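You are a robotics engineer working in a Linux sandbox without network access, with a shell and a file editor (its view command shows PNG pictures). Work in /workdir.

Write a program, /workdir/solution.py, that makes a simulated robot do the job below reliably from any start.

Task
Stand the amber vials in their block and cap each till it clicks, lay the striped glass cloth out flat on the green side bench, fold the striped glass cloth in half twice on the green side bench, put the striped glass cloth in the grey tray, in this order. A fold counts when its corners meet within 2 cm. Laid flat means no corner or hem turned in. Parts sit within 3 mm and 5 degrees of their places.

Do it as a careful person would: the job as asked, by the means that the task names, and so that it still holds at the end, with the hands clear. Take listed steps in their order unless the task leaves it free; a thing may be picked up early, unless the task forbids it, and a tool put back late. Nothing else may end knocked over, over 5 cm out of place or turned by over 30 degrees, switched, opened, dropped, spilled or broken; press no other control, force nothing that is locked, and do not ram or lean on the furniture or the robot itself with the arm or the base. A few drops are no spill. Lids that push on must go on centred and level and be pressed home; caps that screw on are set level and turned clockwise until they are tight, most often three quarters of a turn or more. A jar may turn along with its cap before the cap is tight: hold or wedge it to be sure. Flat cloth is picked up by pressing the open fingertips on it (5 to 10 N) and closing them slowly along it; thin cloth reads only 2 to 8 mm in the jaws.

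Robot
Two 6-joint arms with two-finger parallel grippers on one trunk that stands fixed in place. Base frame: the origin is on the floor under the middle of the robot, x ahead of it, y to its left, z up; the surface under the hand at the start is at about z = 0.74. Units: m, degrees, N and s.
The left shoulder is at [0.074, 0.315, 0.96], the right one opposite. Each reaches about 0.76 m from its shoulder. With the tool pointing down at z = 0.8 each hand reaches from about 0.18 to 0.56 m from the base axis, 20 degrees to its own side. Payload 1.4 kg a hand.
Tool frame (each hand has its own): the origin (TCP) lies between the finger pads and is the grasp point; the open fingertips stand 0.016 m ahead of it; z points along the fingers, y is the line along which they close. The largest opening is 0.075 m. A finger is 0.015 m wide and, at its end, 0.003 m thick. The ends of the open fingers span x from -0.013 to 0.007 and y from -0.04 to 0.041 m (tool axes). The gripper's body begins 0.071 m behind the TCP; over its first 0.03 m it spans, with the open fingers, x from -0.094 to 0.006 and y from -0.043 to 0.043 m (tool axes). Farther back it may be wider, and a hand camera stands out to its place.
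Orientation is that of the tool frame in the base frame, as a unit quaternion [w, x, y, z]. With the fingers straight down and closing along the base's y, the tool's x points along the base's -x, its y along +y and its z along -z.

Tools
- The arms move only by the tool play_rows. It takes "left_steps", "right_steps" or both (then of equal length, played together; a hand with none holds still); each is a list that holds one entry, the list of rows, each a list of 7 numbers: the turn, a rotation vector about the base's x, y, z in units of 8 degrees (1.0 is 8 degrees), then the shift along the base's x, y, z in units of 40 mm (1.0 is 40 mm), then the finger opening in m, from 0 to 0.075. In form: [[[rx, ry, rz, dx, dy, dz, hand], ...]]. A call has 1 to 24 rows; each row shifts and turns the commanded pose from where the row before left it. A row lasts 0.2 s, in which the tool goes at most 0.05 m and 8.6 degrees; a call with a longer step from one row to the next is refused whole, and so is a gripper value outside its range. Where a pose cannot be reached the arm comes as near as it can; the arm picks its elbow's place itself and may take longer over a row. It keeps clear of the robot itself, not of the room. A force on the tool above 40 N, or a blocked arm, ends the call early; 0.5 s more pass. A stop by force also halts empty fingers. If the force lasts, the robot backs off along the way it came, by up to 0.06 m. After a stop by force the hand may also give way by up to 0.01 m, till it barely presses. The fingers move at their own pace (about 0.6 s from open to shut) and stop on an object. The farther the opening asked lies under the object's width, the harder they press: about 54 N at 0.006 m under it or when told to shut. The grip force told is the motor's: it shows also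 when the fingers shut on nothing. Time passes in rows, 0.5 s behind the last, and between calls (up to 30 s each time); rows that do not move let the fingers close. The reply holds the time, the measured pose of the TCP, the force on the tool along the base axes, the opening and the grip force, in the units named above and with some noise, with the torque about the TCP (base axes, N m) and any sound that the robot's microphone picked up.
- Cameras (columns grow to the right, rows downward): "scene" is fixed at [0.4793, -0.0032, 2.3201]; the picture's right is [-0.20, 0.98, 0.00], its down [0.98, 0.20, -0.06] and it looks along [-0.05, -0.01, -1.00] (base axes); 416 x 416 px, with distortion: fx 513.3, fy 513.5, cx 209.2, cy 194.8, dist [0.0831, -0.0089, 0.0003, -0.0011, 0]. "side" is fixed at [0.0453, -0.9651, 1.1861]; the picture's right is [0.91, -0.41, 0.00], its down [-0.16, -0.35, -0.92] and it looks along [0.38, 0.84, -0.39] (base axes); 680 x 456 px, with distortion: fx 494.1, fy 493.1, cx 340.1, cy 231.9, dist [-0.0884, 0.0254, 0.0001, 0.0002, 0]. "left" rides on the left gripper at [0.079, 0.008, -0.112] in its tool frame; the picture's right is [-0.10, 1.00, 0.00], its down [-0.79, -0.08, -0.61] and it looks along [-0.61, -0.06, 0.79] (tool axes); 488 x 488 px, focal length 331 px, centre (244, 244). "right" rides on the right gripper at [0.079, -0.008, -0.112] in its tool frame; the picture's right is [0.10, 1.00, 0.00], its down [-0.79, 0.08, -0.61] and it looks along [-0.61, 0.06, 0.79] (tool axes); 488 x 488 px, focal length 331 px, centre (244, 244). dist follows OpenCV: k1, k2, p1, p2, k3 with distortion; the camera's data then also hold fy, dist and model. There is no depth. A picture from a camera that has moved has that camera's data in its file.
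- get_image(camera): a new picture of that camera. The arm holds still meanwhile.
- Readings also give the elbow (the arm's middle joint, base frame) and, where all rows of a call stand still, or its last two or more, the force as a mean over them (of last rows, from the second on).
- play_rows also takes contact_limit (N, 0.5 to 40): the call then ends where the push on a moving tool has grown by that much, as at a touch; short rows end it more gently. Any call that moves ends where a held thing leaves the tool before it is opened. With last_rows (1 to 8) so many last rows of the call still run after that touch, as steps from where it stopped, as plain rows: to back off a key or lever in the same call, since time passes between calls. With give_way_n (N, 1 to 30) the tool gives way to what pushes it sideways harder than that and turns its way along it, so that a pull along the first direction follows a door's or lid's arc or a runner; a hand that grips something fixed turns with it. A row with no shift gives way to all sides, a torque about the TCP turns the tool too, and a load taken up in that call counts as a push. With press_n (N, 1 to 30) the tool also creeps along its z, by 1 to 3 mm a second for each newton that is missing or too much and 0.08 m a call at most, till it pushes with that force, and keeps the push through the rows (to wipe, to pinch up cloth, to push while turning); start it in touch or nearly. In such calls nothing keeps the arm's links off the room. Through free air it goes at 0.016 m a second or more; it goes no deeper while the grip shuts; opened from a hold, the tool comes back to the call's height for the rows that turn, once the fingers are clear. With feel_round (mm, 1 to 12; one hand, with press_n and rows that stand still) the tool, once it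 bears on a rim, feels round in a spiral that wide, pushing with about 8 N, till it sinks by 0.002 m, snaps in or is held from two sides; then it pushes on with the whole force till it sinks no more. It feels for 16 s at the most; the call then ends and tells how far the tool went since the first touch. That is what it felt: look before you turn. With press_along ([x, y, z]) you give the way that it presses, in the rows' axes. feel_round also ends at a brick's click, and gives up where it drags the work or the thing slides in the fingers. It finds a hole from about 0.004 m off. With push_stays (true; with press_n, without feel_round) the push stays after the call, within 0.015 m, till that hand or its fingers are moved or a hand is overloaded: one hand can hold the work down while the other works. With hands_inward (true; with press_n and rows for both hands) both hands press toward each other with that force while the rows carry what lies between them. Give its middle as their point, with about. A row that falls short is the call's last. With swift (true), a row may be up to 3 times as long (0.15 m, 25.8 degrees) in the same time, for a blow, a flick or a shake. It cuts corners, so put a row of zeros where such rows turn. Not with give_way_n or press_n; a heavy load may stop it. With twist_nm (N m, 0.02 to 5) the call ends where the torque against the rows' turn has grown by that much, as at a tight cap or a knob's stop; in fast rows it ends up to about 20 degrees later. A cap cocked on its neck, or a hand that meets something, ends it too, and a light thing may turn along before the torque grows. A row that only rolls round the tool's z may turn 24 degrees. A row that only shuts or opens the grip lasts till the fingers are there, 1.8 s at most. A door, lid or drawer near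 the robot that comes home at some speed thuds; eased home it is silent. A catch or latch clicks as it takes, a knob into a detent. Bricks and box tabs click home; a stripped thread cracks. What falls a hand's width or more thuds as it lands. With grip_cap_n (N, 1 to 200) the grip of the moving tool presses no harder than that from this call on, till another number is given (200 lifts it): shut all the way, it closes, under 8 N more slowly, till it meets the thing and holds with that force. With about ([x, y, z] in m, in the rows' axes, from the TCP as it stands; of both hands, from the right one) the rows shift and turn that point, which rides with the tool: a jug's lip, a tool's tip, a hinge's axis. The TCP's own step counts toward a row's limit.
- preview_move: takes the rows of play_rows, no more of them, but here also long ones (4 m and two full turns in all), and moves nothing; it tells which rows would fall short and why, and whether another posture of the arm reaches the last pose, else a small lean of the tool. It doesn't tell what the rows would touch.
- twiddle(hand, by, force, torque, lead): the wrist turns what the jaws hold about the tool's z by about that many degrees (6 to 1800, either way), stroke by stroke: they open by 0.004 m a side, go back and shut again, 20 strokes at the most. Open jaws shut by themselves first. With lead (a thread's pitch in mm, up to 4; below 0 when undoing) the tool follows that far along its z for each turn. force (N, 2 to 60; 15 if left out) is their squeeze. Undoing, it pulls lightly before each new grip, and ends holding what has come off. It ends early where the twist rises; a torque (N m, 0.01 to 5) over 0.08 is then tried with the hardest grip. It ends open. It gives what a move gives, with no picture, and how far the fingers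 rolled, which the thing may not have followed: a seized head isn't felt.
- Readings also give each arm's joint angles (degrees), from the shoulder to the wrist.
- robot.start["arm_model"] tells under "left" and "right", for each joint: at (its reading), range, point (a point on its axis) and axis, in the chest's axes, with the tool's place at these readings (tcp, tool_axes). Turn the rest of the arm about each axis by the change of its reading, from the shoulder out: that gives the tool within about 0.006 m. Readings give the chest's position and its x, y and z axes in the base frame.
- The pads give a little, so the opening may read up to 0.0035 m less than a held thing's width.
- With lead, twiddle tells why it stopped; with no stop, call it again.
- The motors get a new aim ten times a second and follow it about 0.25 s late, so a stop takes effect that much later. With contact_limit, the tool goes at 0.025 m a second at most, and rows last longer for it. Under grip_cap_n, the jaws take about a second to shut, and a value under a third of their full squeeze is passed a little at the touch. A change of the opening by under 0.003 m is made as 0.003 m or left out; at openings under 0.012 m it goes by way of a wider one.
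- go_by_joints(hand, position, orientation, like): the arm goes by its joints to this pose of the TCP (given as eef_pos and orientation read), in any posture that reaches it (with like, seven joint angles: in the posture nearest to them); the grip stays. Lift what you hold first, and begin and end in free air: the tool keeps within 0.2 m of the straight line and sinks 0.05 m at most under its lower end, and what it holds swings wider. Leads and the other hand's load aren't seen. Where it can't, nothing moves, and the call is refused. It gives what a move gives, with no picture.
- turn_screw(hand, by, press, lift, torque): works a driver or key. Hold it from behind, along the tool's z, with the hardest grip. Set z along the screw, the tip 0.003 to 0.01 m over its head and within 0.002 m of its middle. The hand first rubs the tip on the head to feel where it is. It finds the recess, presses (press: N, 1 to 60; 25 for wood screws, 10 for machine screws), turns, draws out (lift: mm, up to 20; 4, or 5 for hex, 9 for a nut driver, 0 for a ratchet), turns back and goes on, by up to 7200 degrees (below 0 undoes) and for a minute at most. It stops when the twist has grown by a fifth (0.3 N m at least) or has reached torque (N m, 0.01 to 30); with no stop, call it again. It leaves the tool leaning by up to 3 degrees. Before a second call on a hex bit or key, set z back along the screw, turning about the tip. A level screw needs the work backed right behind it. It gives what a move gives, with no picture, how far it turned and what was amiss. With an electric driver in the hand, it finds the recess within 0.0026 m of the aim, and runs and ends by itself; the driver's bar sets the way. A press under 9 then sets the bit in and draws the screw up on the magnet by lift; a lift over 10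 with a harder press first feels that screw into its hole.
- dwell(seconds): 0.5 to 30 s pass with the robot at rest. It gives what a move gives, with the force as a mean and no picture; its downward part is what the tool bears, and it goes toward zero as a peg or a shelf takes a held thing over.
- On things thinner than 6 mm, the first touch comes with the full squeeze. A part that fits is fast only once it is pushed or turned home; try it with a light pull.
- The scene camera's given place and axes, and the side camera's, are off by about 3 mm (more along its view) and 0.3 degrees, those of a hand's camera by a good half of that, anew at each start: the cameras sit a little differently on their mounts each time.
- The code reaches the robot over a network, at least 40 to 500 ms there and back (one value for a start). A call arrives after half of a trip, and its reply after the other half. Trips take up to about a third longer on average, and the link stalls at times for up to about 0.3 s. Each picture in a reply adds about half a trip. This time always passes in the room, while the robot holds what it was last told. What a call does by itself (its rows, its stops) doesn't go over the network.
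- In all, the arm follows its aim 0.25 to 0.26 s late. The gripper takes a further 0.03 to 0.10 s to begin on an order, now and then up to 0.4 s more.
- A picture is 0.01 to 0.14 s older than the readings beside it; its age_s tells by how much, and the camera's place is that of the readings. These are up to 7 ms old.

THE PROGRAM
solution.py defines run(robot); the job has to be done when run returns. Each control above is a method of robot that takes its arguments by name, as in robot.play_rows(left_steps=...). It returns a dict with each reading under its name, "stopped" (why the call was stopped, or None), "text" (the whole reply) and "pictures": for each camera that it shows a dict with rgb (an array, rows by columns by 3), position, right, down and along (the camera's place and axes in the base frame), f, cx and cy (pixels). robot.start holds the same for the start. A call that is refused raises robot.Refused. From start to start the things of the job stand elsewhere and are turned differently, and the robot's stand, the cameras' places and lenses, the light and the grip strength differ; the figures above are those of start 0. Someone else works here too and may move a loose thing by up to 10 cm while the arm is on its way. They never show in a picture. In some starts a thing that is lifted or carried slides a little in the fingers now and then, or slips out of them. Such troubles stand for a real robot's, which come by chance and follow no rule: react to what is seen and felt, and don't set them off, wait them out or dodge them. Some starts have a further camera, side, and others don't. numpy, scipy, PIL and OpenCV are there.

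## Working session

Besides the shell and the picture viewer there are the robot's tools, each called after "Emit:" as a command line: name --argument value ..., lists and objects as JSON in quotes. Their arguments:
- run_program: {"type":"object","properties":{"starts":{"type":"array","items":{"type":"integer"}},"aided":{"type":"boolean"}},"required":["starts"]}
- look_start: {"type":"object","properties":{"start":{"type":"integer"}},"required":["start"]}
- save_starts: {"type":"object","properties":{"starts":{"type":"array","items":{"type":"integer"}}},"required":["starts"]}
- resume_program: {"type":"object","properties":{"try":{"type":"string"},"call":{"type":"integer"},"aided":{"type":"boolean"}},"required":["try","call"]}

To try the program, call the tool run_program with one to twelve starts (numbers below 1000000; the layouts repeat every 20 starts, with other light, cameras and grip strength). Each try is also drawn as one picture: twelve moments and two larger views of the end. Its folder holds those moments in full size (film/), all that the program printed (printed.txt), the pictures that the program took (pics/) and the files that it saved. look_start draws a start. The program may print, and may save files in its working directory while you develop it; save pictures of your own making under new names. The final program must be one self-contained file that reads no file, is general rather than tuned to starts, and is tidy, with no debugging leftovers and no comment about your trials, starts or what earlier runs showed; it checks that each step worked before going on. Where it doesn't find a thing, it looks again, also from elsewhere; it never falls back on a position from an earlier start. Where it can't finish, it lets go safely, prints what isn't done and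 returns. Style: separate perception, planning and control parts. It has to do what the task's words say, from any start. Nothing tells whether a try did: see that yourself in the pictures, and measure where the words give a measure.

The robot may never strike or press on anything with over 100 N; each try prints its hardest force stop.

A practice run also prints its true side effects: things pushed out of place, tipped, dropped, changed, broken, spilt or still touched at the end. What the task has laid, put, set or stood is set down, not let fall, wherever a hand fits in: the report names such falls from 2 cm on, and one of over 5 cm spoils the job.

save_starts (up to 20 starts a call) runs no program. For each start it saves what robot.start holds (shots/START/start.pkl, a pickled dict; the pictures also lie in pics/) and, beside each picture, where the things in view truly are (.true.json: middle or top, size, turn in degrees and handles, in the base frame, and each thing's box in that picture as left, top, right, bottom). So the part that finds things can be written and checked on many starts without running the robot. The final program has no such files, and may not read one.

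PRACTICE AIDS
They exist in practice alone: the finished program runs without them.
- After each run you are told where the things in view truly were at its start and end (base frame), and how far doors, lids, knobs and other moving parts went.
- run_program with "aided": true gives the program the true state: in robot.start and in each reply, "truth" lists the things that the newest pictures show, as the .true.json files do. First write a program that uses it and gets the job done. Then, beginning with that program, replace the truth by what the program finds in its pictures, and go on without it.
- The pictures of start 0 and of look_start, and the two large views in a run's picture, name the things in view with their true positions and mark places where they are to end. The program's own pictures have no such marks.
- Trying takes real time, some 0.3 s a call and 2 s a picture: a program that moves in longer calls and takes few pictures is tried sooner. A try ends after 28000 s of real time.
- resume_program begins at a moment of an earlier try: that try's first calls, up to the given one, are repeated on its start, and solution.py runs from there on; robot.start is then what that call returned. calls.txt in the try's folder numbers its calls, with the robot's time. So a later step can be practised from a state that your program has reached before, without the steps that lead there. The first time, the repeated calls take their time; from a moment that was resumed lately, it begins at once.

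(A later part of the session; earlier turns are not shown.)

```bash
cd /workdir; cat src/b_cam.py | sed -n 1,165p; sed -n 1,44p src/c_plan.py
```

```text
# =====================================================================================================
# Perception: cameras, colours and edges
# =====================================================================================================

class View:
    """A picture with its camera's lens and pose (axes: right, down, along as columns)."""

    range = 3.0

    def __init__(self, picture):
        self.rgb = np.asarray(picture["rgb"])
        self.position = np.array(picture["position"], float)
        axes = np.column_stack([picture["right"], picture["down"], picture["along"]])
        self.axes = Rotation.from_matrix(axes).as_matrix()
        self.focal = vec(picture["f"], picture.get("fy", picture["f"]))
        self.centre = vec(picture["cx"], picture["cy"]) - 0.5
        self.dist = np.array(picture.get("dist", np.zeros(5)), float)
        self.clear = np.ones(self.rgb.shape[:2], np.float32)
        self.measure_colours()

    def measure_colours(self):
        """Logarithms of brightness and of colour ratios, the latter freed of the camera's cast by the bench's colour."""
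        logs = np.log(cv2.GaussianBlur(self.rgb.astype(np.float32), (0, 0), 0.6) + 8.0)
        self.light = logs.mean(axis=2)
        self.green = logs[..., 1] - 0.5 * (logs[..., 0] + logs[..., 2])
        self.bench_green = float(np.clip(np.percentile(self.green[self.clear > 0], 90), 0.17, 0.26))
        bench = (self.green > 0.75 * self.bench_green) & (self.green < 0.3) & (self.clear > 0)
        warm = logs[..., 0] - logs[..., 2]
        self.bench_light = float(np.median(self.light[bench] if bench.sum() > 500 else self.light))
        warm -= np.median(warm[bench]) + 0.07 if bench.sum() > 500 else 0.0
        self.red, self.amber = warm / 2 - self.green, warm / 2 + self.green

    def hide(self, points, border):
        """Marks the picture of a convex thing as telling nothing."""
        shape = np.zeros(self.clear.shape, np.uint8)
        if ((points - self.position) @ self.axes[:, 2]).min() > 0.02:
            cv2.fillConvexPoly(shape, cv2.convexHull(np.round(self.project(points)).astype(np.int32)), 1)
            self.clear[cv2.dilate(shape, np.ones((2 * border + 1,) * 2, np.uint8)) > 0] = 0

    def project(self, points, pose=None):
        position, axes = pose or (self.position, self.axes)
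        local = (np.asarray(points, float) - position) @ axes
        xy = local[..., :2] / np.maximum(local[..., 2:], 1e-3)
        return self.distort(xy) * self.focal + self.centre

    def distort(self, xy):
        if not self.dist.any():
            return xy
        k1, k2, p1, p2, k3 = self.dist
        x, y = xy[..., 0], xy[..., 1]
        r2 = np.minimum(x * x + y * y, 2.0)
        gain = 1 + r2 * (k1 + r2 * (k2 + r2 * k3))
        return np.stack([x * gain + 2 * p1 * x * y + p2 * (r2 + 2 * x * x),
                         y * gain + 2 * p2 * x * y + p1 * (r2 + 2 * y * y)], axis=-1)

    def rays(self, pixels):
        seen = (np.asarray(pixels, float) - self.centre) / self.focal
        xy = seen
        for _ in range(6):
            xy = xy + seen - self.distort(xy)
        return np.concatenate([xy, np.ones_like(xy[..., :1])], axis=-1) @ self.axes.T

    def on_plane(self, pixels, z):
        rays = self.rays(pixels)
        return self.position + rays * (z - self.position[2]) / np.minimum(rays[..., 2:], -1e-3)


class HandView(View):
    """A hand camera's picture. Its pose follows the arm's calibration; the gripper is masked out."""

    range = 0.8

    def __init__(self, picture, model, opening, border=7):
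        super().__init__(picture)
        self.model, self.opening, self.play = model, opening, np.zeros(6)
        tool = self.axes @ model.seat[1].T
        self.joints = model.solve(self.position - tool @ model.seat[0], tool)[0]
        for slab in gripper_slabs(opening):
            cv2.fillConvexPoly(self.clear, cv2.convexHull(self.project(slab, model.true_seat()).astype(np.int32)), 0)
        self.clear[380:] = 0
        self.clear = cv2.erode(self.clear, np.ones((2 * border + 1,) * 2, np.uint8))
        self.measure_colours()
        self.refresh()

    def refresh(self):
        self.tool = self.model.pose(self.joints + self.play)
        self.position, self.axes = self.model.camera(*self.tool)
        return self


def sample(image, pixels, outside=0.0):
    pixels = np.asarray(pixels, float)
    return ndimage.map_coordinates(image, [pixels[..., 1], pixels[..., 0]], order=1, cval=outside)


def greenness(view, pixels):
    """1 on the bare bench, 0 on things that are not green, nan where the picture does not tell."""
    level = np.clip(sample(view.green, pixels) / view.bench_green, 0.0, 1.0)
    return np.where(sample(view.clear, pixels) > 0.99, level, np.nan)


class Plan:
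    """A square grid over the bench, for seeing pictures from above."""

    def __init__(self, low, high, cell):
        self.low, self.cell = np.asarray(low, float)[:2], cell
        self.xy = np.stack(np.meshgrid(*(np.arange(low[i], high[i], cell) for i in (0, 1)), indexing="ij"), axis=-1)

    def pixels(self, view, z):
        return view.project(np.dstack([self.xy, np.full(self.xy.shape[:2], z)]))

    def point(self, index, z=BENCH_Z):
        return at_height(self.low + np.asarray(index, float) * self.cell, z)

    def index(self, points):
        return (np.asarray(points, float)[..., :2] - self.low) / self.cell


def trace_edges(view, image, points, normals, reach, tangents=None):
    """Searches across a projected outline for where the image rises outward, or a list of images changes either way.

    Gives those pixels, the directions of the search and which of them were found."""
    start = view.project(points)
    along = view.project(points + 1e-4 * (np.cross(UP, normals) if tangents is None else tangents)) - start
    across = along[:, ::-1] * (1, -1) / np.maximum(np.linalg.norm(along, axis=1, keepdims=True), 1e-9)
    across *= np.sign(np.sum((view.project(points + 1e-4 * normals) - start) * across, axis=1))[:, None]
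    steps = np.arange(-reach - 1.0, reach + 1.01, 0.5)
    pixels = start[:, None] + steps[None, :, None] * across[:, None]
    values = np.array([sample(layer, pixels) for layer in (image if isinstance(image, list) else [image])])
    rise = values[..., 4:] - values[..., :-4]
    rise = np.linalg.norm(rise, axis=0) if isinstance(image, list) else rise[0]
    best = rise.argmax(axis=1)
    inner = np.clip(best, 1, rise.shape[1] - 2)
    a, b, c = (rise[np.arange(len(points)), inner + k] for k in (-1, 0, 1))
    offset = steps[2:-2][inner] + 0.25 * np.clip((a - c) / np.minimum(a - 2 * b + c, -1e-6), -1, 1)
    found = (b > 0.06) & (best == inner) & (sample(view.clear, pixels).min(axis=1) > 0.99)
    return start + offset[:, None] * across, across, found


def largest(mask):
    labels, count = ndimage.label(mask)
    return labels == np.argmax(np.bincount(labels.ravel())[1:]) + 1 if count else mask


def peaks(score, least, apart, most):
    """Indices of the highest local maxima."""
    found = np.argwhere((score >= least) & (score == ndimage.maximum_filter(score, 2 * apart + 1)))
    return found[np.argsort(-score[tuple(found.T)])[:most]]


def find_fingertips(views):
    """Pixels of the two open fingertips, which stand dark at the same place in all these pictures of one hand."""
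    light = np.percentile([v.light for v in views], 75, axis=0).astype(np.float32)
    tips = []
    for u, v in np.round(views[0].project(FINGERTIPS, views[0].model.seat)).astype(int):
        patch = cv2.resize(light[v - 28:v + 32, u - 30:u + 30], None, fx=4, fy=4, interpolation=cv2.INTER_CUBIC)
        labels = ndimage.label(patch < (np.percentile(patch, 3) + np.median(patch[:60])) / 2)[0]
        rows, columns = np.nonzero(labels == np.argmax(np.bincount(labels[-1], minlength=2)[1:]) + 1)
        if len(rows) < 500 or rows.min() == 0:
            return None
        end = rows < rows.min() + 32
        tips.append((vec(columns[end].mean(), rows[end].mean()) + 0.5) / 4 - 0.5 + (u - 30, v - 28))
    return np.array(tips)


# =====================================================================================================
# Planning: paths, views and grips
# =====================================================================================================

def line(model, start, end, count):
    """Poses from start to end: straight where the arm can, else by way of its joints."""
    (p0, R0), (p1, R1) = start, end
    turn, parts = rotvec(R1 @ R0.T), np.arange(1, count + 1) / count
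    poses = [(p0 + (p1 - p0) * s, rot(turn * s) @ R0) for s in parts]
    if min(model.margin(p, R) for p, R in poses) < min(model.margin(p0, R0), model.margin(p1, R1), 1.5) - 0.2:
        q0, q1 = model.joints(p0, R0), model.joints(p1, R1)
        poses = [model.pose(q0 + (q1 - q0) * s) for s in parts]
    return poses


def plan_rows(models, poses, jaws, stations, speed, turn_speed=38.0):
    """One (position, axes, opening) per row and hand, from the present poses through the stations."""
    hands = [h for h in HANDS if any(h in station for station in stations)]
    tracks, jaws = {h: [] for h in hands}, dict(jaws)
    for station in stations:
        goals = {h: (np.asarray(station[h][0], float), station[h][1]) if h in station else poses[h] for h in hands}
        jaws.update({h: station[h][2] for h in station if len(station[h]) > 2})
        count = 1
        while True:
            lines = {h: line(models[h], poses[h], goals[h], count) for h in hands}
            excess = max(max(norm(b[0] - a[0]) / speed, np.degrees(norm(rotvec(b[1] @ a[1].T))) / turn_speed)
                         for h in hands for a, b in zip([poses[h]] + lines[h], lines[h])) / 0.2
            if excess <= 1.0 or count > 200:
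                break
            count = max(count + 1, int(np.ceil(count * excess)))
        for h in hands:
            tracks[h] += [(p, R, jaws[h]) for p, R in lines[h]]
        poses = goals
    return tracks


def lookout(model, outward, heading):
    """A high pose near the arm's base, turned this many degrees to the arm's own side."""
    side = np.sign(model.base[1])
    return at_height(model.base, 1.0) + 0.22 * direction(side * outward), tool_axes(side * heading, 5)
```

```bash
cd /workdir; ls; wc -l src/* dev/e30.py dev/x_log.py; cat dev/mk.sh; cat dev/e30.py
```

```text
__pycache__
dev
pics
runs
shots
solution.py
src
src_018
src_020
src_022
src_023
src_026
src_028
src_029
start0
   214 src/a_geom.py
   165 src/b_cam.py
   220 src/b_survey.py
   146 src/b_things.py
   225 src/b_ucloth.py
   152 src/c_plan.py
   312 src/c_uplan.py
   169 src/d_ctrl.py
   167 src/d_ucloth.py
   373 src/e_job.py
   402 src/e_ucloth.py
    63 dev/e30.py
    94 dev/x_log.py
  2702 total
#!/bin/bash
# mk.sh exp [rundir]: builds solution.py for an experiment
cd /workdir
cat src/a_geom.py src/b_cam.py src/b_survey.py src/b_things.py $(ls src/b_u*.py src/[c-e]_*.py 2>/dev/null) dev/x_log.py > solution.py
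if [ -n "$2" ]; then python3 - "$2" >> solution.py <<'PY'
import pickle,sys
s=pickle.load(open(sys.argv[1]+'/log.pkl','rb'))[0][2]
print('START0=',repr(pickle.dumps(s)))
PY
fi
cat dev/$1.py >> solution.py
python3 -m py_compile solution.py
import traceback
RNG=np.random.default_rng(START)
class Late(Exception): pass
def now(): return [l[2]['t'] for l in _R[0].log if l[2].get('t') is not None][-1]
LIMIT=[1700]
KEYS=dict(fold_across=dict(apex=[.12],bias=[.016]),stow={},iron_fold=dict(iron=[8,20]),fold_lengthwise={})
NAMES=dict(fold_lengthwise='FOLD 1',fold_across='FOLD 2',stow='STOW',iron_fold='AGAIN')
def vary(tag,g):
    if tag in KEYS:
        OPT.update({k:float(RNG.choice(v)) for k,v in KEYS[tag].items()}); note(NAMES[tag],{k:OPT[k] for k in KEYS[tag]},g if g is not None else ''); return
    note('V',tag,dict(side=int(g.side),merit=round(float(g.merit),1),m=[round(float(t.match),2) for t in g.tips.values()],flip=g.turn_over))
def tell_quad(q): note('Q %.2f'%q.seen.area,np.round(q.sides*1e3),np.round(q.matches,2),'%.0f %.0f'%(q.bulge*1e3,q.dent*1e3),'flat' if q.is_flat(.8) else '')
def spread(self):
    plan=SpreadPlan(self.models); fresh=True; series=0; under={}; flips=0
    while True:
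        quad=self.look(); T=cloth_truth()[0]
        if now()>LIMIT[0]: raise Late()
        ids=[int(np.argmin(np.linalg.norm(T[:,:2]-c[:2],axis=1))) for c in quad.corners] if T is not None else [0,1,2,3]
        good=quad.is_open() and np.sort(quad.matches)[2]>.55
        if good and fresh and T is not None:
            fresh=False; did=False
            for k in range(4):
                z=T[ids[k],2]-.741; far=norm((T[ids[k]]-quad.corners[k])[:2])
                if z>.0055 and far<.06 and (series<4 or quad.matches[k]<.7):
                    corner,out=quad.true_corner(k); hand=self.nearer_hand(corner); self.tips.park(other(hand)); did=True
                    OPT.update(span=float(RNG.choice([.026,.036])),skim=float(RNG.choice([.004,.007]))); series+=1
                    steps=[(5,2,0),(20,20,0),(7,4,.007),(7,4,.016)] if RNG.random()<.5 else [(5,2,0),(7,4,.012),(20,20,0)]
                    note('SERIES',k,ids[k],'m%.2f'%quad.matches[k],OPT['span'],OPT['skim'],np.round(corner*1e3)); closeup(self,hand,corner,'before')
                    for st in steps:
                        note('STEP',st)
                        if not self.attempt(self.smooth_corner,hand,corner,out,OPT['skim'],*st): break
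                        closeup(self,hand,corner,'%d/%d/%d'%(st[0],st[1],st[2]*1e3))
                        if cloth_truth()[0][ids[k],2]<.744: break
            if did: continue
        if quad.is_flat(.7) and now()<LIMIT[0]-60: return quad
        choice=plan.choose(quad,self.room())
        if choice is None: raise Trouble('no choice')
        grasp,places=choice
        if good and grasp.side and T is not None:
            free=[2,3] if grasp.side>0 else [0,1]
            bad=[ids[k] for k in range(4) if quad.matches[k]<.6 and T[ids[k],2]<.7465 and under.get(ids[k],0)>=1]
            if bad and flips<2: grasp.turn_over=True; flips+=1; under={}
            else:
                for k in range(4): under[ids[k]]=(under.get(ids[k],0)+(k in free)) if quad.matches[k]<.6 or k in free else 0
        vary("edge" if grasp.side else "pair" if len(places)>1 else "hang",grasp); fresh=True
        if len(places)>1 and self.attempt(self.spread_by,grasp,places,plan.wide): plan.worked(grasp,None)
        elif len(places)==1 and self.attempt(self.hang,places,plan.wide): plan.worked(grasp,at_height(self.tips.tip(*places),BENCH_Z))
        else: plan.failed(grasp)
ClothWork.spread=spread
def go(R):
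    W=Workplace(R); W.calibrate()
    C=ClothWork(W); C.block.home=W.survey.block.pose; C.TIME_ALLOWED=1e5; OPT['slack']=4.0; LIMIT[0]=now()+620; crashes=0
    try:
        while now()<LIMIT[0]-260:
            note('CYCLE',now())
            try: C.attempt(C.work_through)
            except Late: raise
            except Exception:
                note('CRASH',traceback.format_exc()); crashes+=1
                if crashes>3: break
                C.let_go()
            note('DONE',[int(v) for v in C.done.values()])
    except Late: pass
```

```bash
cd /workdir; cat src/e_ucloth.py
```

```text
# =====================================================================================================
# The job: making room for the cloth
# =====================================================================================================

OPT = dict(nip=0.048, margin=0.01, press=13.0, apex=0.12, lean=55, bias=0.012, over=0.08, top=0.036, span=0.03, skim=0.005, inside=0.01, iron=10.0, lean1=22, wide1=0.05, slack=1.0)


class Mover:
    """Slides the tray or the block along the bench, and back again."""

    def __init__(self, tips, mark, hand):
        self.tips, self.arms, self.model, self.hand = tips, tips.arms, tips.arms.model[hand], hand
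        self.mark, self.home = mark, None
        if hand == "right":
            self.name, self.size, self.top = "tray", TRAY_SIZE, TRAY_TOP - 0.01
            self.handle, self.heading, self.width = vec(0, TRAY_SIZE[1] / 2 - 0.003, BENCH_Z + 0.012), 0.0, 0.003
        else:
            self.name, self.size, self.top = "block", BLOCK_SIZE, BLOCK_TOP
            self.handle, self.heading, self.width = vec(0, 0, BENCH_Z + 0.007), -90.0, BLOCK_SIZE[0]

    def rim(self):
        return self.mark.placed(rectangle(self.size, self.top, 0.01, 0.0)[0])

    def fits(self, view):
        view = copy.copy(view)
        view.clear = view.clear.copy()
        if self.name == "block":
            hide_vials(view, self.mark)
        return self.mark.follow(view, (14, 8, 4, 2)) > 0.5

    def find(self):
        """Looks where it stands now."""
        mark, before = self.mark, self.mark.pose
        for turn in (0, 30, -30):
            pose = gaze(self.model, at_height(before, self.top), 0.2 + 0.8 * max(self.size), turn, 0, 130)
            if pose is None:
                continue
            self.tips.go({self.hand: pose})
            view = self.arms.picture(self.hand)
            for start in (before, None):
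                mark.pose = find_box(view, self.size, self.top, np.degrees(before[2]) + np.arange(-90, 90, 5))[1] if start is None else start
                if mark.pose is not None and self.fits(view):
                    note(self.name, mark.pose, turn, start is None)
                    return
        mark.pose = before
        raise Trouble("the %s was not found" % self.name)

    def slide(self, goal):
        arms, hand, wide = self.arms, self.hand, min(self.width + 0.027, OPEN)
        share, poses = plan_slide(self.model, self.mark, self.handle, self.heading, goal)
        if poses is None:
            raise Trouble("the %s is out of reach" % self.name)
        self.tips.go({hand: (poses[0][0] + 0.035 * UP, poses[0][1])}, wide)
        arms.settle(hand, within=0.002)
        stopped = arms.move(hand, *poses[0], speed=0.04)
        if not stopped and arms.pose(hand)[0][2] < poses[0][0][2] + 0.008:
            arms.send({hand: [(*arms.told[hand], opening) for opening in (*np.linspace(wide, self.width, 4), 0, 0)]})
            note("  rim", arms.opening(hand))
            if arms.opening(hand) > max(self.width - 0.005, 0.0005):
                arms.through([{hand: pose} for pose in poses[1:]], speed=0.06)
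            arms.relax(hand)
            arms.hold({hand: wide}, rows=2)
        arms.move(hand, *moved(self.model, arms.goal[hand], 0.07 * UP), speed=0.08)
        self.mark.pose = self.mark.pose + share * (goal - self.mark.pose)

    def bring(self, goal):
        self.home = self.mark.pose if self.home is None else self.home
        for slack in (1.0, 1.0, 1.0, 1.3, 1.6, 2.0):
            if norm((self.mark.pose - goal) / (0.015, 0.012, 0.08)) < slack:
                return
            if slack < 2:
                self.slide(goal)
                self.find()
        raise Trouble("the %s could not be moved" % self.name)

    def put_back(self):
        if self.home is not None:
            self.find()
            self.bring(self.home)


# =====================================================================================================
# The job: the cloth
# =====================================================================================================

class ClothWork:
    """Spreads the cloth, folds it twice and puts it in the tray."""

    STEPS = ("lay the cloth flat", "fold the cloth once", "fold the cloth twice", "put the cloth in the tray")
    TIME_ALLOWED = 1800.0

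    def __init__(self, place):
        self.arms, self.survey, self.models = place.arms, place.survey, place.models
        self.tips = Fingertips(self.arms)
        self.tray, self.block = Mover(self.tips, self.survey.tray, "right"), Mover(self.tips, self.survey.block, "left")
        self.edge = self.survey.bench.pose[0]
        self.centre = vec(max(self.edge + 0.025, 0.28) + CLOTH_WIDTH / 2, max(self.survey.ends[0] + 0.51, 0.02), BENCH_Z)
        self.crease = vec(max(self.edge + 0.03, 0.3), 0.1, BENCH_Z)
        self.began, self.done = self.arms.reading["t"], dict.fromkeys(self.STEPS, False)

    def spot(self, ahead=0.0, left=0.0, height=0.0):
        """A point measured from the middle of the cloth's place."""
        return self.centre + (ahead, left, height)

    def make_room(self):
        """Slides the block and the tray out of the cloth's place."""
        tray, block, ends = self.survey.tray, self.survey.block, self.survey.ends
        self.tips.park(*HANDS)
        if self.block.home is None and self.block.rim()[:, 1].min() < 0.44:
            self.block.find()
            yaw = -np.radians(nearest_heading(self.models["left"], block.pose, -90))
            self.block.bring(vec(0.59, min(ends[1] - 0.07, 0.43), yaw))
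            self.tips.park("left")
        self.tray.find()
        goal = vec(max(self.edge + 0.18, 0.44), max(self.centre[1] - 0.47, ends[0] + 0.105), 0)
        if self.tray.rim()[:, 1].max() > goal[1] + TRAY_SIZE[1] / 2 + 0.01 or norm((tray.pose - goal) / (0.05, 0.1, 0.3)) > 1:
            self.tray.bring(goal)

    def room(self):
        posts = [(x, y, 0.026, VIAL_TOP) for x, y, _ in self.survey.block.placed(hole_centres())]
        return Room(posts + [(x, y, 0.004, TRAY_TOP) for x, y, _ in self.tray.rim()], self.survey)

    def nearer_hand(self, point):
        return min(HANDS, key=lambda hand: self.models[hand].distance(point))

    def views(self, targets, rest=1):
        """Pictures from above of {hand: point}."""
        poses = {h: gaze(self.models[h], p, 0.42, -self.models[h].radial(p), 0, 110) for h, p in targets.items()}
        poses = {hand: pose for hand, pose in poses.items() if pose is not None}
        if poses:
            self.tips.go(poses)
            self.arms.hold(dict.fromkeys(poses, OPEN), rows=rest)
        return [self.arms.picture(hand) for hand in poses]

    def look(self, hand=None):
        """Maps the cloth, looking on where its outline runs out of sight or where it is not found.

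        Both hands look over the cloth's place; the left one alone over the folded cloth, the right one alone into the tray."""
        if hand is None:
            stations = [{h: self.spot(ahead, 0.17 * SIDE[h]) for h in HANDS} for ahead in (-0.11, 0.09)]
        else:
            self.tips.park(other(hand))
            middle = self.crease + 0.075 * AHEAD if hand == "left" else at_height(self.survey.tray.pose, BENCH_Z)
            stations = [{hand: middle + way * (0.14 if hand == "left" else 0.06) * LEFT} for way in (1, -1)]
        views = self.views(stations[0], 7) + self.views(stations[1], 1 if hand is None else 3)
        elsewhere = [at_height(self.survey.tray.pose, BENCH_Z), self.spot(0, 0.45), self.spot(-0.22), self.spot(0.25)]
        for _ in range(6):
            seen = ClothMap(views, self.survey)
            if not seen.found() or self.survey.tray.covers(seen.outline, TRAY_SIZE, 0.015).sum() > 25:
                seen = ClothMap(views, self.survey, in_tray=True)
            unseen = seen.unseen_rim() if seen.found() else []
            if seen.found() and len(unseen) < 8 or not seen.found() and not elsewhere:
                break
            target = unseen[len(unseen) // 2] if seen.found() else elsewhere.pop(0)
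            hand = self.nearer_hand(target)
            self.tips.park(other(hand))
            views += self.views({hand: target}, 4)
        show(seen, "look", views)
        if not seen.found():
            raise Trouble("the cloth was not found")
        quad = Quad(seen); tell_quad(quad)
        return quad

    # ----- spreading -----

    def lay(self, paths, speed=0.2):
        """Takes the hanging cloth to the start of the paths, lets it come to rest and lays it."""
        self.tips.carry({h: shifted(path[0], 0.01 * UP) for h, path in paths.items()}, speed=0.12)
        self.arms.hold(dict.fromkeys(paths, 0.0), rows=4)
        self.tips.carry(*[dict(zip(paths, places)) for places in zip(*paths.values())][1:], speed=speed)

    def trail(self, hand):
        """Lets the cloth hang from one hand and lays it out in a line, so that its lowest corner shows."""
        tips, side, model = self.tips, SIDE[hand], self.models[hand]
        end = turned(model, self.centre + (0.11, 0.24 * side, 0), 0.0)
        for back in np.arange(0.2, -0.1, -0.02):
            way = end[:3] - vec(max(self.edge + 0.08, 0.3), self.centre[1] - back * side, BENCH_Z)
            path = plan_lay(end, unit(way), 0.55, norm(way))
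            if reachable(model, path):
                break
        tips.park(other(hand))
        tips.carry({hand: shifted(end, (0.4 - end[0], 0.1 * side - end[1], 0.4)) if tips.tip(hand)[2] > BENCH_Z + 0.2
                    else np.r_[at_height(tips.tip(hand), BENCH_Z + 0.3), tips.angles[hand][0], 0, 0]},
                   {hand: shifted(path[0], 0.11 * unit(way) + 0.02 * UP)})
        self.lay({hand: path})
        tips.release(hand)

    def hang(self, places, wide):
        """Pinches the cloth with one hand and trails it."""
        (hand,) = places
        self.tips.park(other(hand))
        self.tips.pinch(places, wide + 0.005)
        self.trail(hand)

    def pair(self, centre, apart, headings, tilt=0.0):
        return {h: turned(self.models[h], centre + SIDE[h] * apart / 2 * LEFT, headings[h], tilt) for h in HANDS}

    def stretch(self, height, headings):
        """Lifts the cloth with both hands and parts them until it is taut. Tells how far apart they then are."""
        tips, centre, apart = self.tips, self.spot(-0.03, 0, height), max(self.tips.apart() - 0.025, 0.23)
        between = (tips.tip("left") + tips.tip("right") + centre) / 3
        tips.carry({h: shifted(tips.place(h), 0.06 * UP + 0.008 * unit(between - tips.tip(h))) for h in HANDS},
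                   self.pair(centre, apart, headings))
        while tips.apart() > apart - 0.014 and apart < 0.6:
            apart += 0.025
            tips.carry(self.pair(centre, apart, headings))
        note("  taut %.3f %.3f" % (apart, tips.apart()))
        return tips.apart()

    def lay_down(self, ends, way, top, speed=0.2, lean=0.0):
        """Lays what hangs from the hands, with as long a run as the arms and the bench allow."""
        farthest = min(0.76, self.edge + BENCH_DEPTH - 0.05)
        for run in np.arange(top + 0.17, 0.1, -0.015):
            paths = {h: plan_lay(end, way, top, run, lean) for h, end in ends.items()}
            if all(0.21 < path[0][0] < farthest and reachable(self.models[h], [shifted(path[0], 0.01 * UP)] + path)
                   for h, path in paths.items()):
                break
        note("  lay", way[0], "top %.3f run %.3f" % (top, run))
        self.lay(paths, speed)

    def spread_by(self, grasp, places, wide):
        """Takes the cloth by two tips, stretches it and lays it so that it trails."""
        tips = self.tips
        tips.pinch(places, wide)
        headings = {h: places[h][3] + grasp.turn(h) for h in HANDS}
        apart = self.stretch(0.36 if grasp.side else 0.42, headings)
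        way = 1 if (grasp.side < 0) != grasp.turn_over else -1
        end = self.spot(way * (CLOTH_WIDTH / 2 - 0.02), 0.0 if grasp.side else -0.02)
        ends = self.pair(end, apart + 0.012 * abs(grasp.side), headings)
        self.lay_down(ends, way * AHEAD, 0.31 if grasp.side or apart < 0.5 else 0.26)
        if grasp.side and not grasp.turn_over:
            tips.smooth_out(HANDS, wide)
        else:
            tips.release(*HANDS)

    def smooth_corner(self, hand, corner, outward, *how):
        """Strokes a corner outward, as nearly along its diagonal as the hand can."""
        self.tips.park(other(hand))
        for turn in (0, 12, -12, 25, -25):
            stroke = Stroke(self.models[hand], self.room(), corner - OPT["inside"] * outward, direction(bearing(outward) + turn))
            if stroke.place is not None:
                return self.tips.stroke(hand, stroke, *how)
        raise Trouble("the corner is out of reach")

    def spread(self):
        """Works on the cloth until it lies flat, or until time is up and it at least lies open."""
        plan = SpreadPlan(self.models)
        while True:
            quad = self.look()
            if plan.is_done(quad) or self.lateness() > 1 and quad.is_open():
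                return quad
            corner = plan.stuck_corner(quad)
            if corner is not None:
                vary("iron", corner)
                self.attempt(self.iron_corner, *quad.true_corner(corner))
                continue
            choice = plan.choose(quad, self.room())
            if choice is None or self.lateness() > 1.3:
                raise Trouble("the cloth could not be laid flat")
            grasp, places = choice
            vary("edge" if grasp.side else "pair" if len(places) > 1 else "hang", grasp)
            if len(places) > 1 and self.attempt(self.spread_by, grasp, places, plan.wide):
                plan.worked(grasp, None)
            elif len(places) == 1 and self.attempt(self.hang, places, plan.wide):
                plan.worked(grasp, at_height(self.tips.tip(*places), BENCH_Z))
            else:
                plan.failed(grasp)

    # ----- folding and putting away -----

    def fold_lengthwise(self, quad):
        """Lifts the cloth by the middles of its short hems and lays it down doubled, the crease toward the robot."""
        tips, wide, middles = self.tips, OPT["wide1"], {h: quad.hem_middle(SIDE[h]) for h in HANDS}
        places = {h: bench_place(self.models[h], point + 0.02 * inward, bearing(inward)) for h, (point, inward) in middles.items()}
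        note("  midline", [np.round(middles[h][0][:2] * 1e3).tolist() for h in HANDS])
        tips.pinch(places, wide)
        hang, apart = (CLOTH_WIDTH - wide) / 2, norm((places["left"] - places["right"])[:3]) + 0.004
        ends = self.pair(self.crease, apart, {h: -90 * SIDE[h] for h in HANDS}, PINCH_TILT)
        tips.carry({h: shifted(tips.place(h), (hang + 0.02) * UP) for h in HANDS}, speed=0.1)
        truth("turned", None)
        self.lay_down(ends, -AHEAD, hang + 0.008, 0.12, OPT["lean1"])
        tips.release(*HANDS)

    def fold_across(self, quad):
        """Nips the right end of the doubled cloth and lays it on the left end."""
        tips, hand, (edge, inward), (hem, back) = self.tips, "left", quad.end(-1), quad.end(1)
        nip = Nip(self.models[hand], edge, inward)
        tips.pinch({hand: nip.place}, nip.wide, OPT["press"], nip.sweep)
        start = shifted(nip.place, nip.sweep)
        end = vec(*(hem + (nip.depth - OPT["bias"]) * back), bearing(-back) - 90, start[4], 0)
        note("  nip", np.round(edge * 1e3), np.round(hem * 1e3), np.round(start, 3), np.round(end, 3)); mark_places({0: end})
        path = [{hand: place} for place in plan_turnover(start, end, OPT["apex"], OPT["lean"])]
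        tips.carry(*path[:2], speed=0.12)
        truth("turned", "right")
        tips.carry(*path[2:], speed=0.1)
        self.arms.settle(hand, within=0.002)
        truth("laid", hand); note("  at", np.round((tips.tip(hand) - end[:3]) * 1e3))
        tips.release(hand)

    def iron_fold(self, quad):
        self.smooth_corner("left", quad.corners[3], unit(quad.ahead + quad.left), 0.011, OPT["iron"], 15)

    def stow(self, quad):
        """Brings the tray beside the folded cloth, takes the cloth by its last crease and draws it into the tray."""
        tips, hand, (edge, inward) = self.tips, "right", quad.end(-1)
        tips.park(other(hand))
        self.tray.find()
        self.tray.bring(vec(quad.centre[0], edge[1] - 0.1 - TRAY_SIZE[0] / 2, np.pi / 2))
        tips.scoop(hand, Scoop(self.models[hand], edge, inward))
        path = [{hand: place} for place in plan_stow(self.survey.tray)]
        tips.carry(*path[:2], speed=0.08)
        truth("carried", hand)
        tips.carry(*path[2:], speed=0.08)
        truth("laid", hand)
        tips.release(hand)

    def is_stowed(self, quad):
        return self.survey.tray.covers(quad.seen.outline, TRAY_SIZE, 0.0).all()

    # ----- the whole -----

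    def lateness(self):
        """How much of the time allowed for the cloth has passed."""
        return (self.arms.reading["t"] - self.began) / self.TIME_ALLOWED

    def attempt(self, step, *arguments):
        """Does a step, and lets go safely if it does not work. Tells whether it did."""
        try:
            step(*arguments)
        except Trouble as trouble:
            note("TROUBLE", trouble)
            self.let_go()
            return False
        return True

    def repeat(self, step, quad, as_before):
        """Does a step and looks at the result, again as long as the cloth lies as before."""
        for _ in range(3):
            vary(step.__name__, None)
            self.attempt(step, quad)
            quad = self.look("right" if step == self.stow else "left")
            if not as_before(quad):
                break
        return quad

    def is_good(self, quad, times):
        """Whether a fold is good enough to go on with; once time is up, any is."""
        note("  mismatch %.2f" % quad.mismatch(times))
        return quad.is_folded(times) and (quad.mismatch(times) < OPT["slack"] or self.lateness() > 1)

    def work_through(self):
        """One go at all the steps. It ends at the first that did not come out well."""
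        done = self.done = dict.fromkeys(self.STEPS, False)
        self.make_room()
        quad = self.spread()
        done[self.STEPS[0]] = quad.is_flat(0.55)
        quad = self.repeat(self.fold_lengthwise, quad, lambda quad: quad.is_flat(0.55))
        if not self.is_good(quad, 1):
            return
        done[self.STEPS[1]] = quad.mismatch(1) < 1.5
        quad = self.repeat(self.fold_across, quad, lambda quad: quad.is_folded(1) and quad.mismatch(1) < 1.5)
        if not self.is_good(quad, 2):
            return
        quad = self.repeat(self.iron_fold, quad, lambda quad: False)
        quad = self.repeat(self.stow, quad, lambda quad: quad.is_folded(2) and not self.is_stowed(quad))
        done[self.STEPS[2]] = quad.mismatch(2) < 1.5
        done[self.STEPS[3]] = self.is_stowed(quad) and self.is_good(quad, 2)

    def run(self):
        for _ in range(12):
            self.attempt(self.work_through)
            if self.done[self.STEPS[3]] or self.lateness() > 1.15:
                break
        for mover in (self.tray, self.block):
            self.done["put the %s back" % mover.name] = any(self.attempt(self.put_back, mover) for _ in range(2))

    def put_back(self, mover):
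        self.tips.park(*HANDS)
        mover.put_back()

    def let_go(self):
        """After a step that did not work: lays down what is held, and frees the hands."""
        arms, tips = self.arms, self.tips
        holders, shut = [hand for hand in HANDS if tips.holds(hand)], [hand for hand in HANDS if arms.jaws[hand] == 0]
        if tips.apart() < 0.26:
            tips.part()
        try:
            if holders and max(tips.tip(hand)[2] for hand in holders) < BENCH_Z + 0.05:
                tips.smooth_out(shut, 0.05)
            elif len(holders) == 1:
                self.trail(holders[0])
            elif holders:
                pairs = [self.pair(self.spot(ahead, 0, height), max(tips.apart() - 0.02, 0.24), dict.fromkeys(HANDS, 0.0))
                         for ahead, height in ((-0.07, 0.35), (0.1, 0.015))]
                tips.carry(*pairs)
        except Trouble as trouble:
            note("TROUBLE in let_go", trouble)
        low = [hand for hand in HANDS if arms.jaws[hand] == 0]
        if low:
            tips.release(*low)
```

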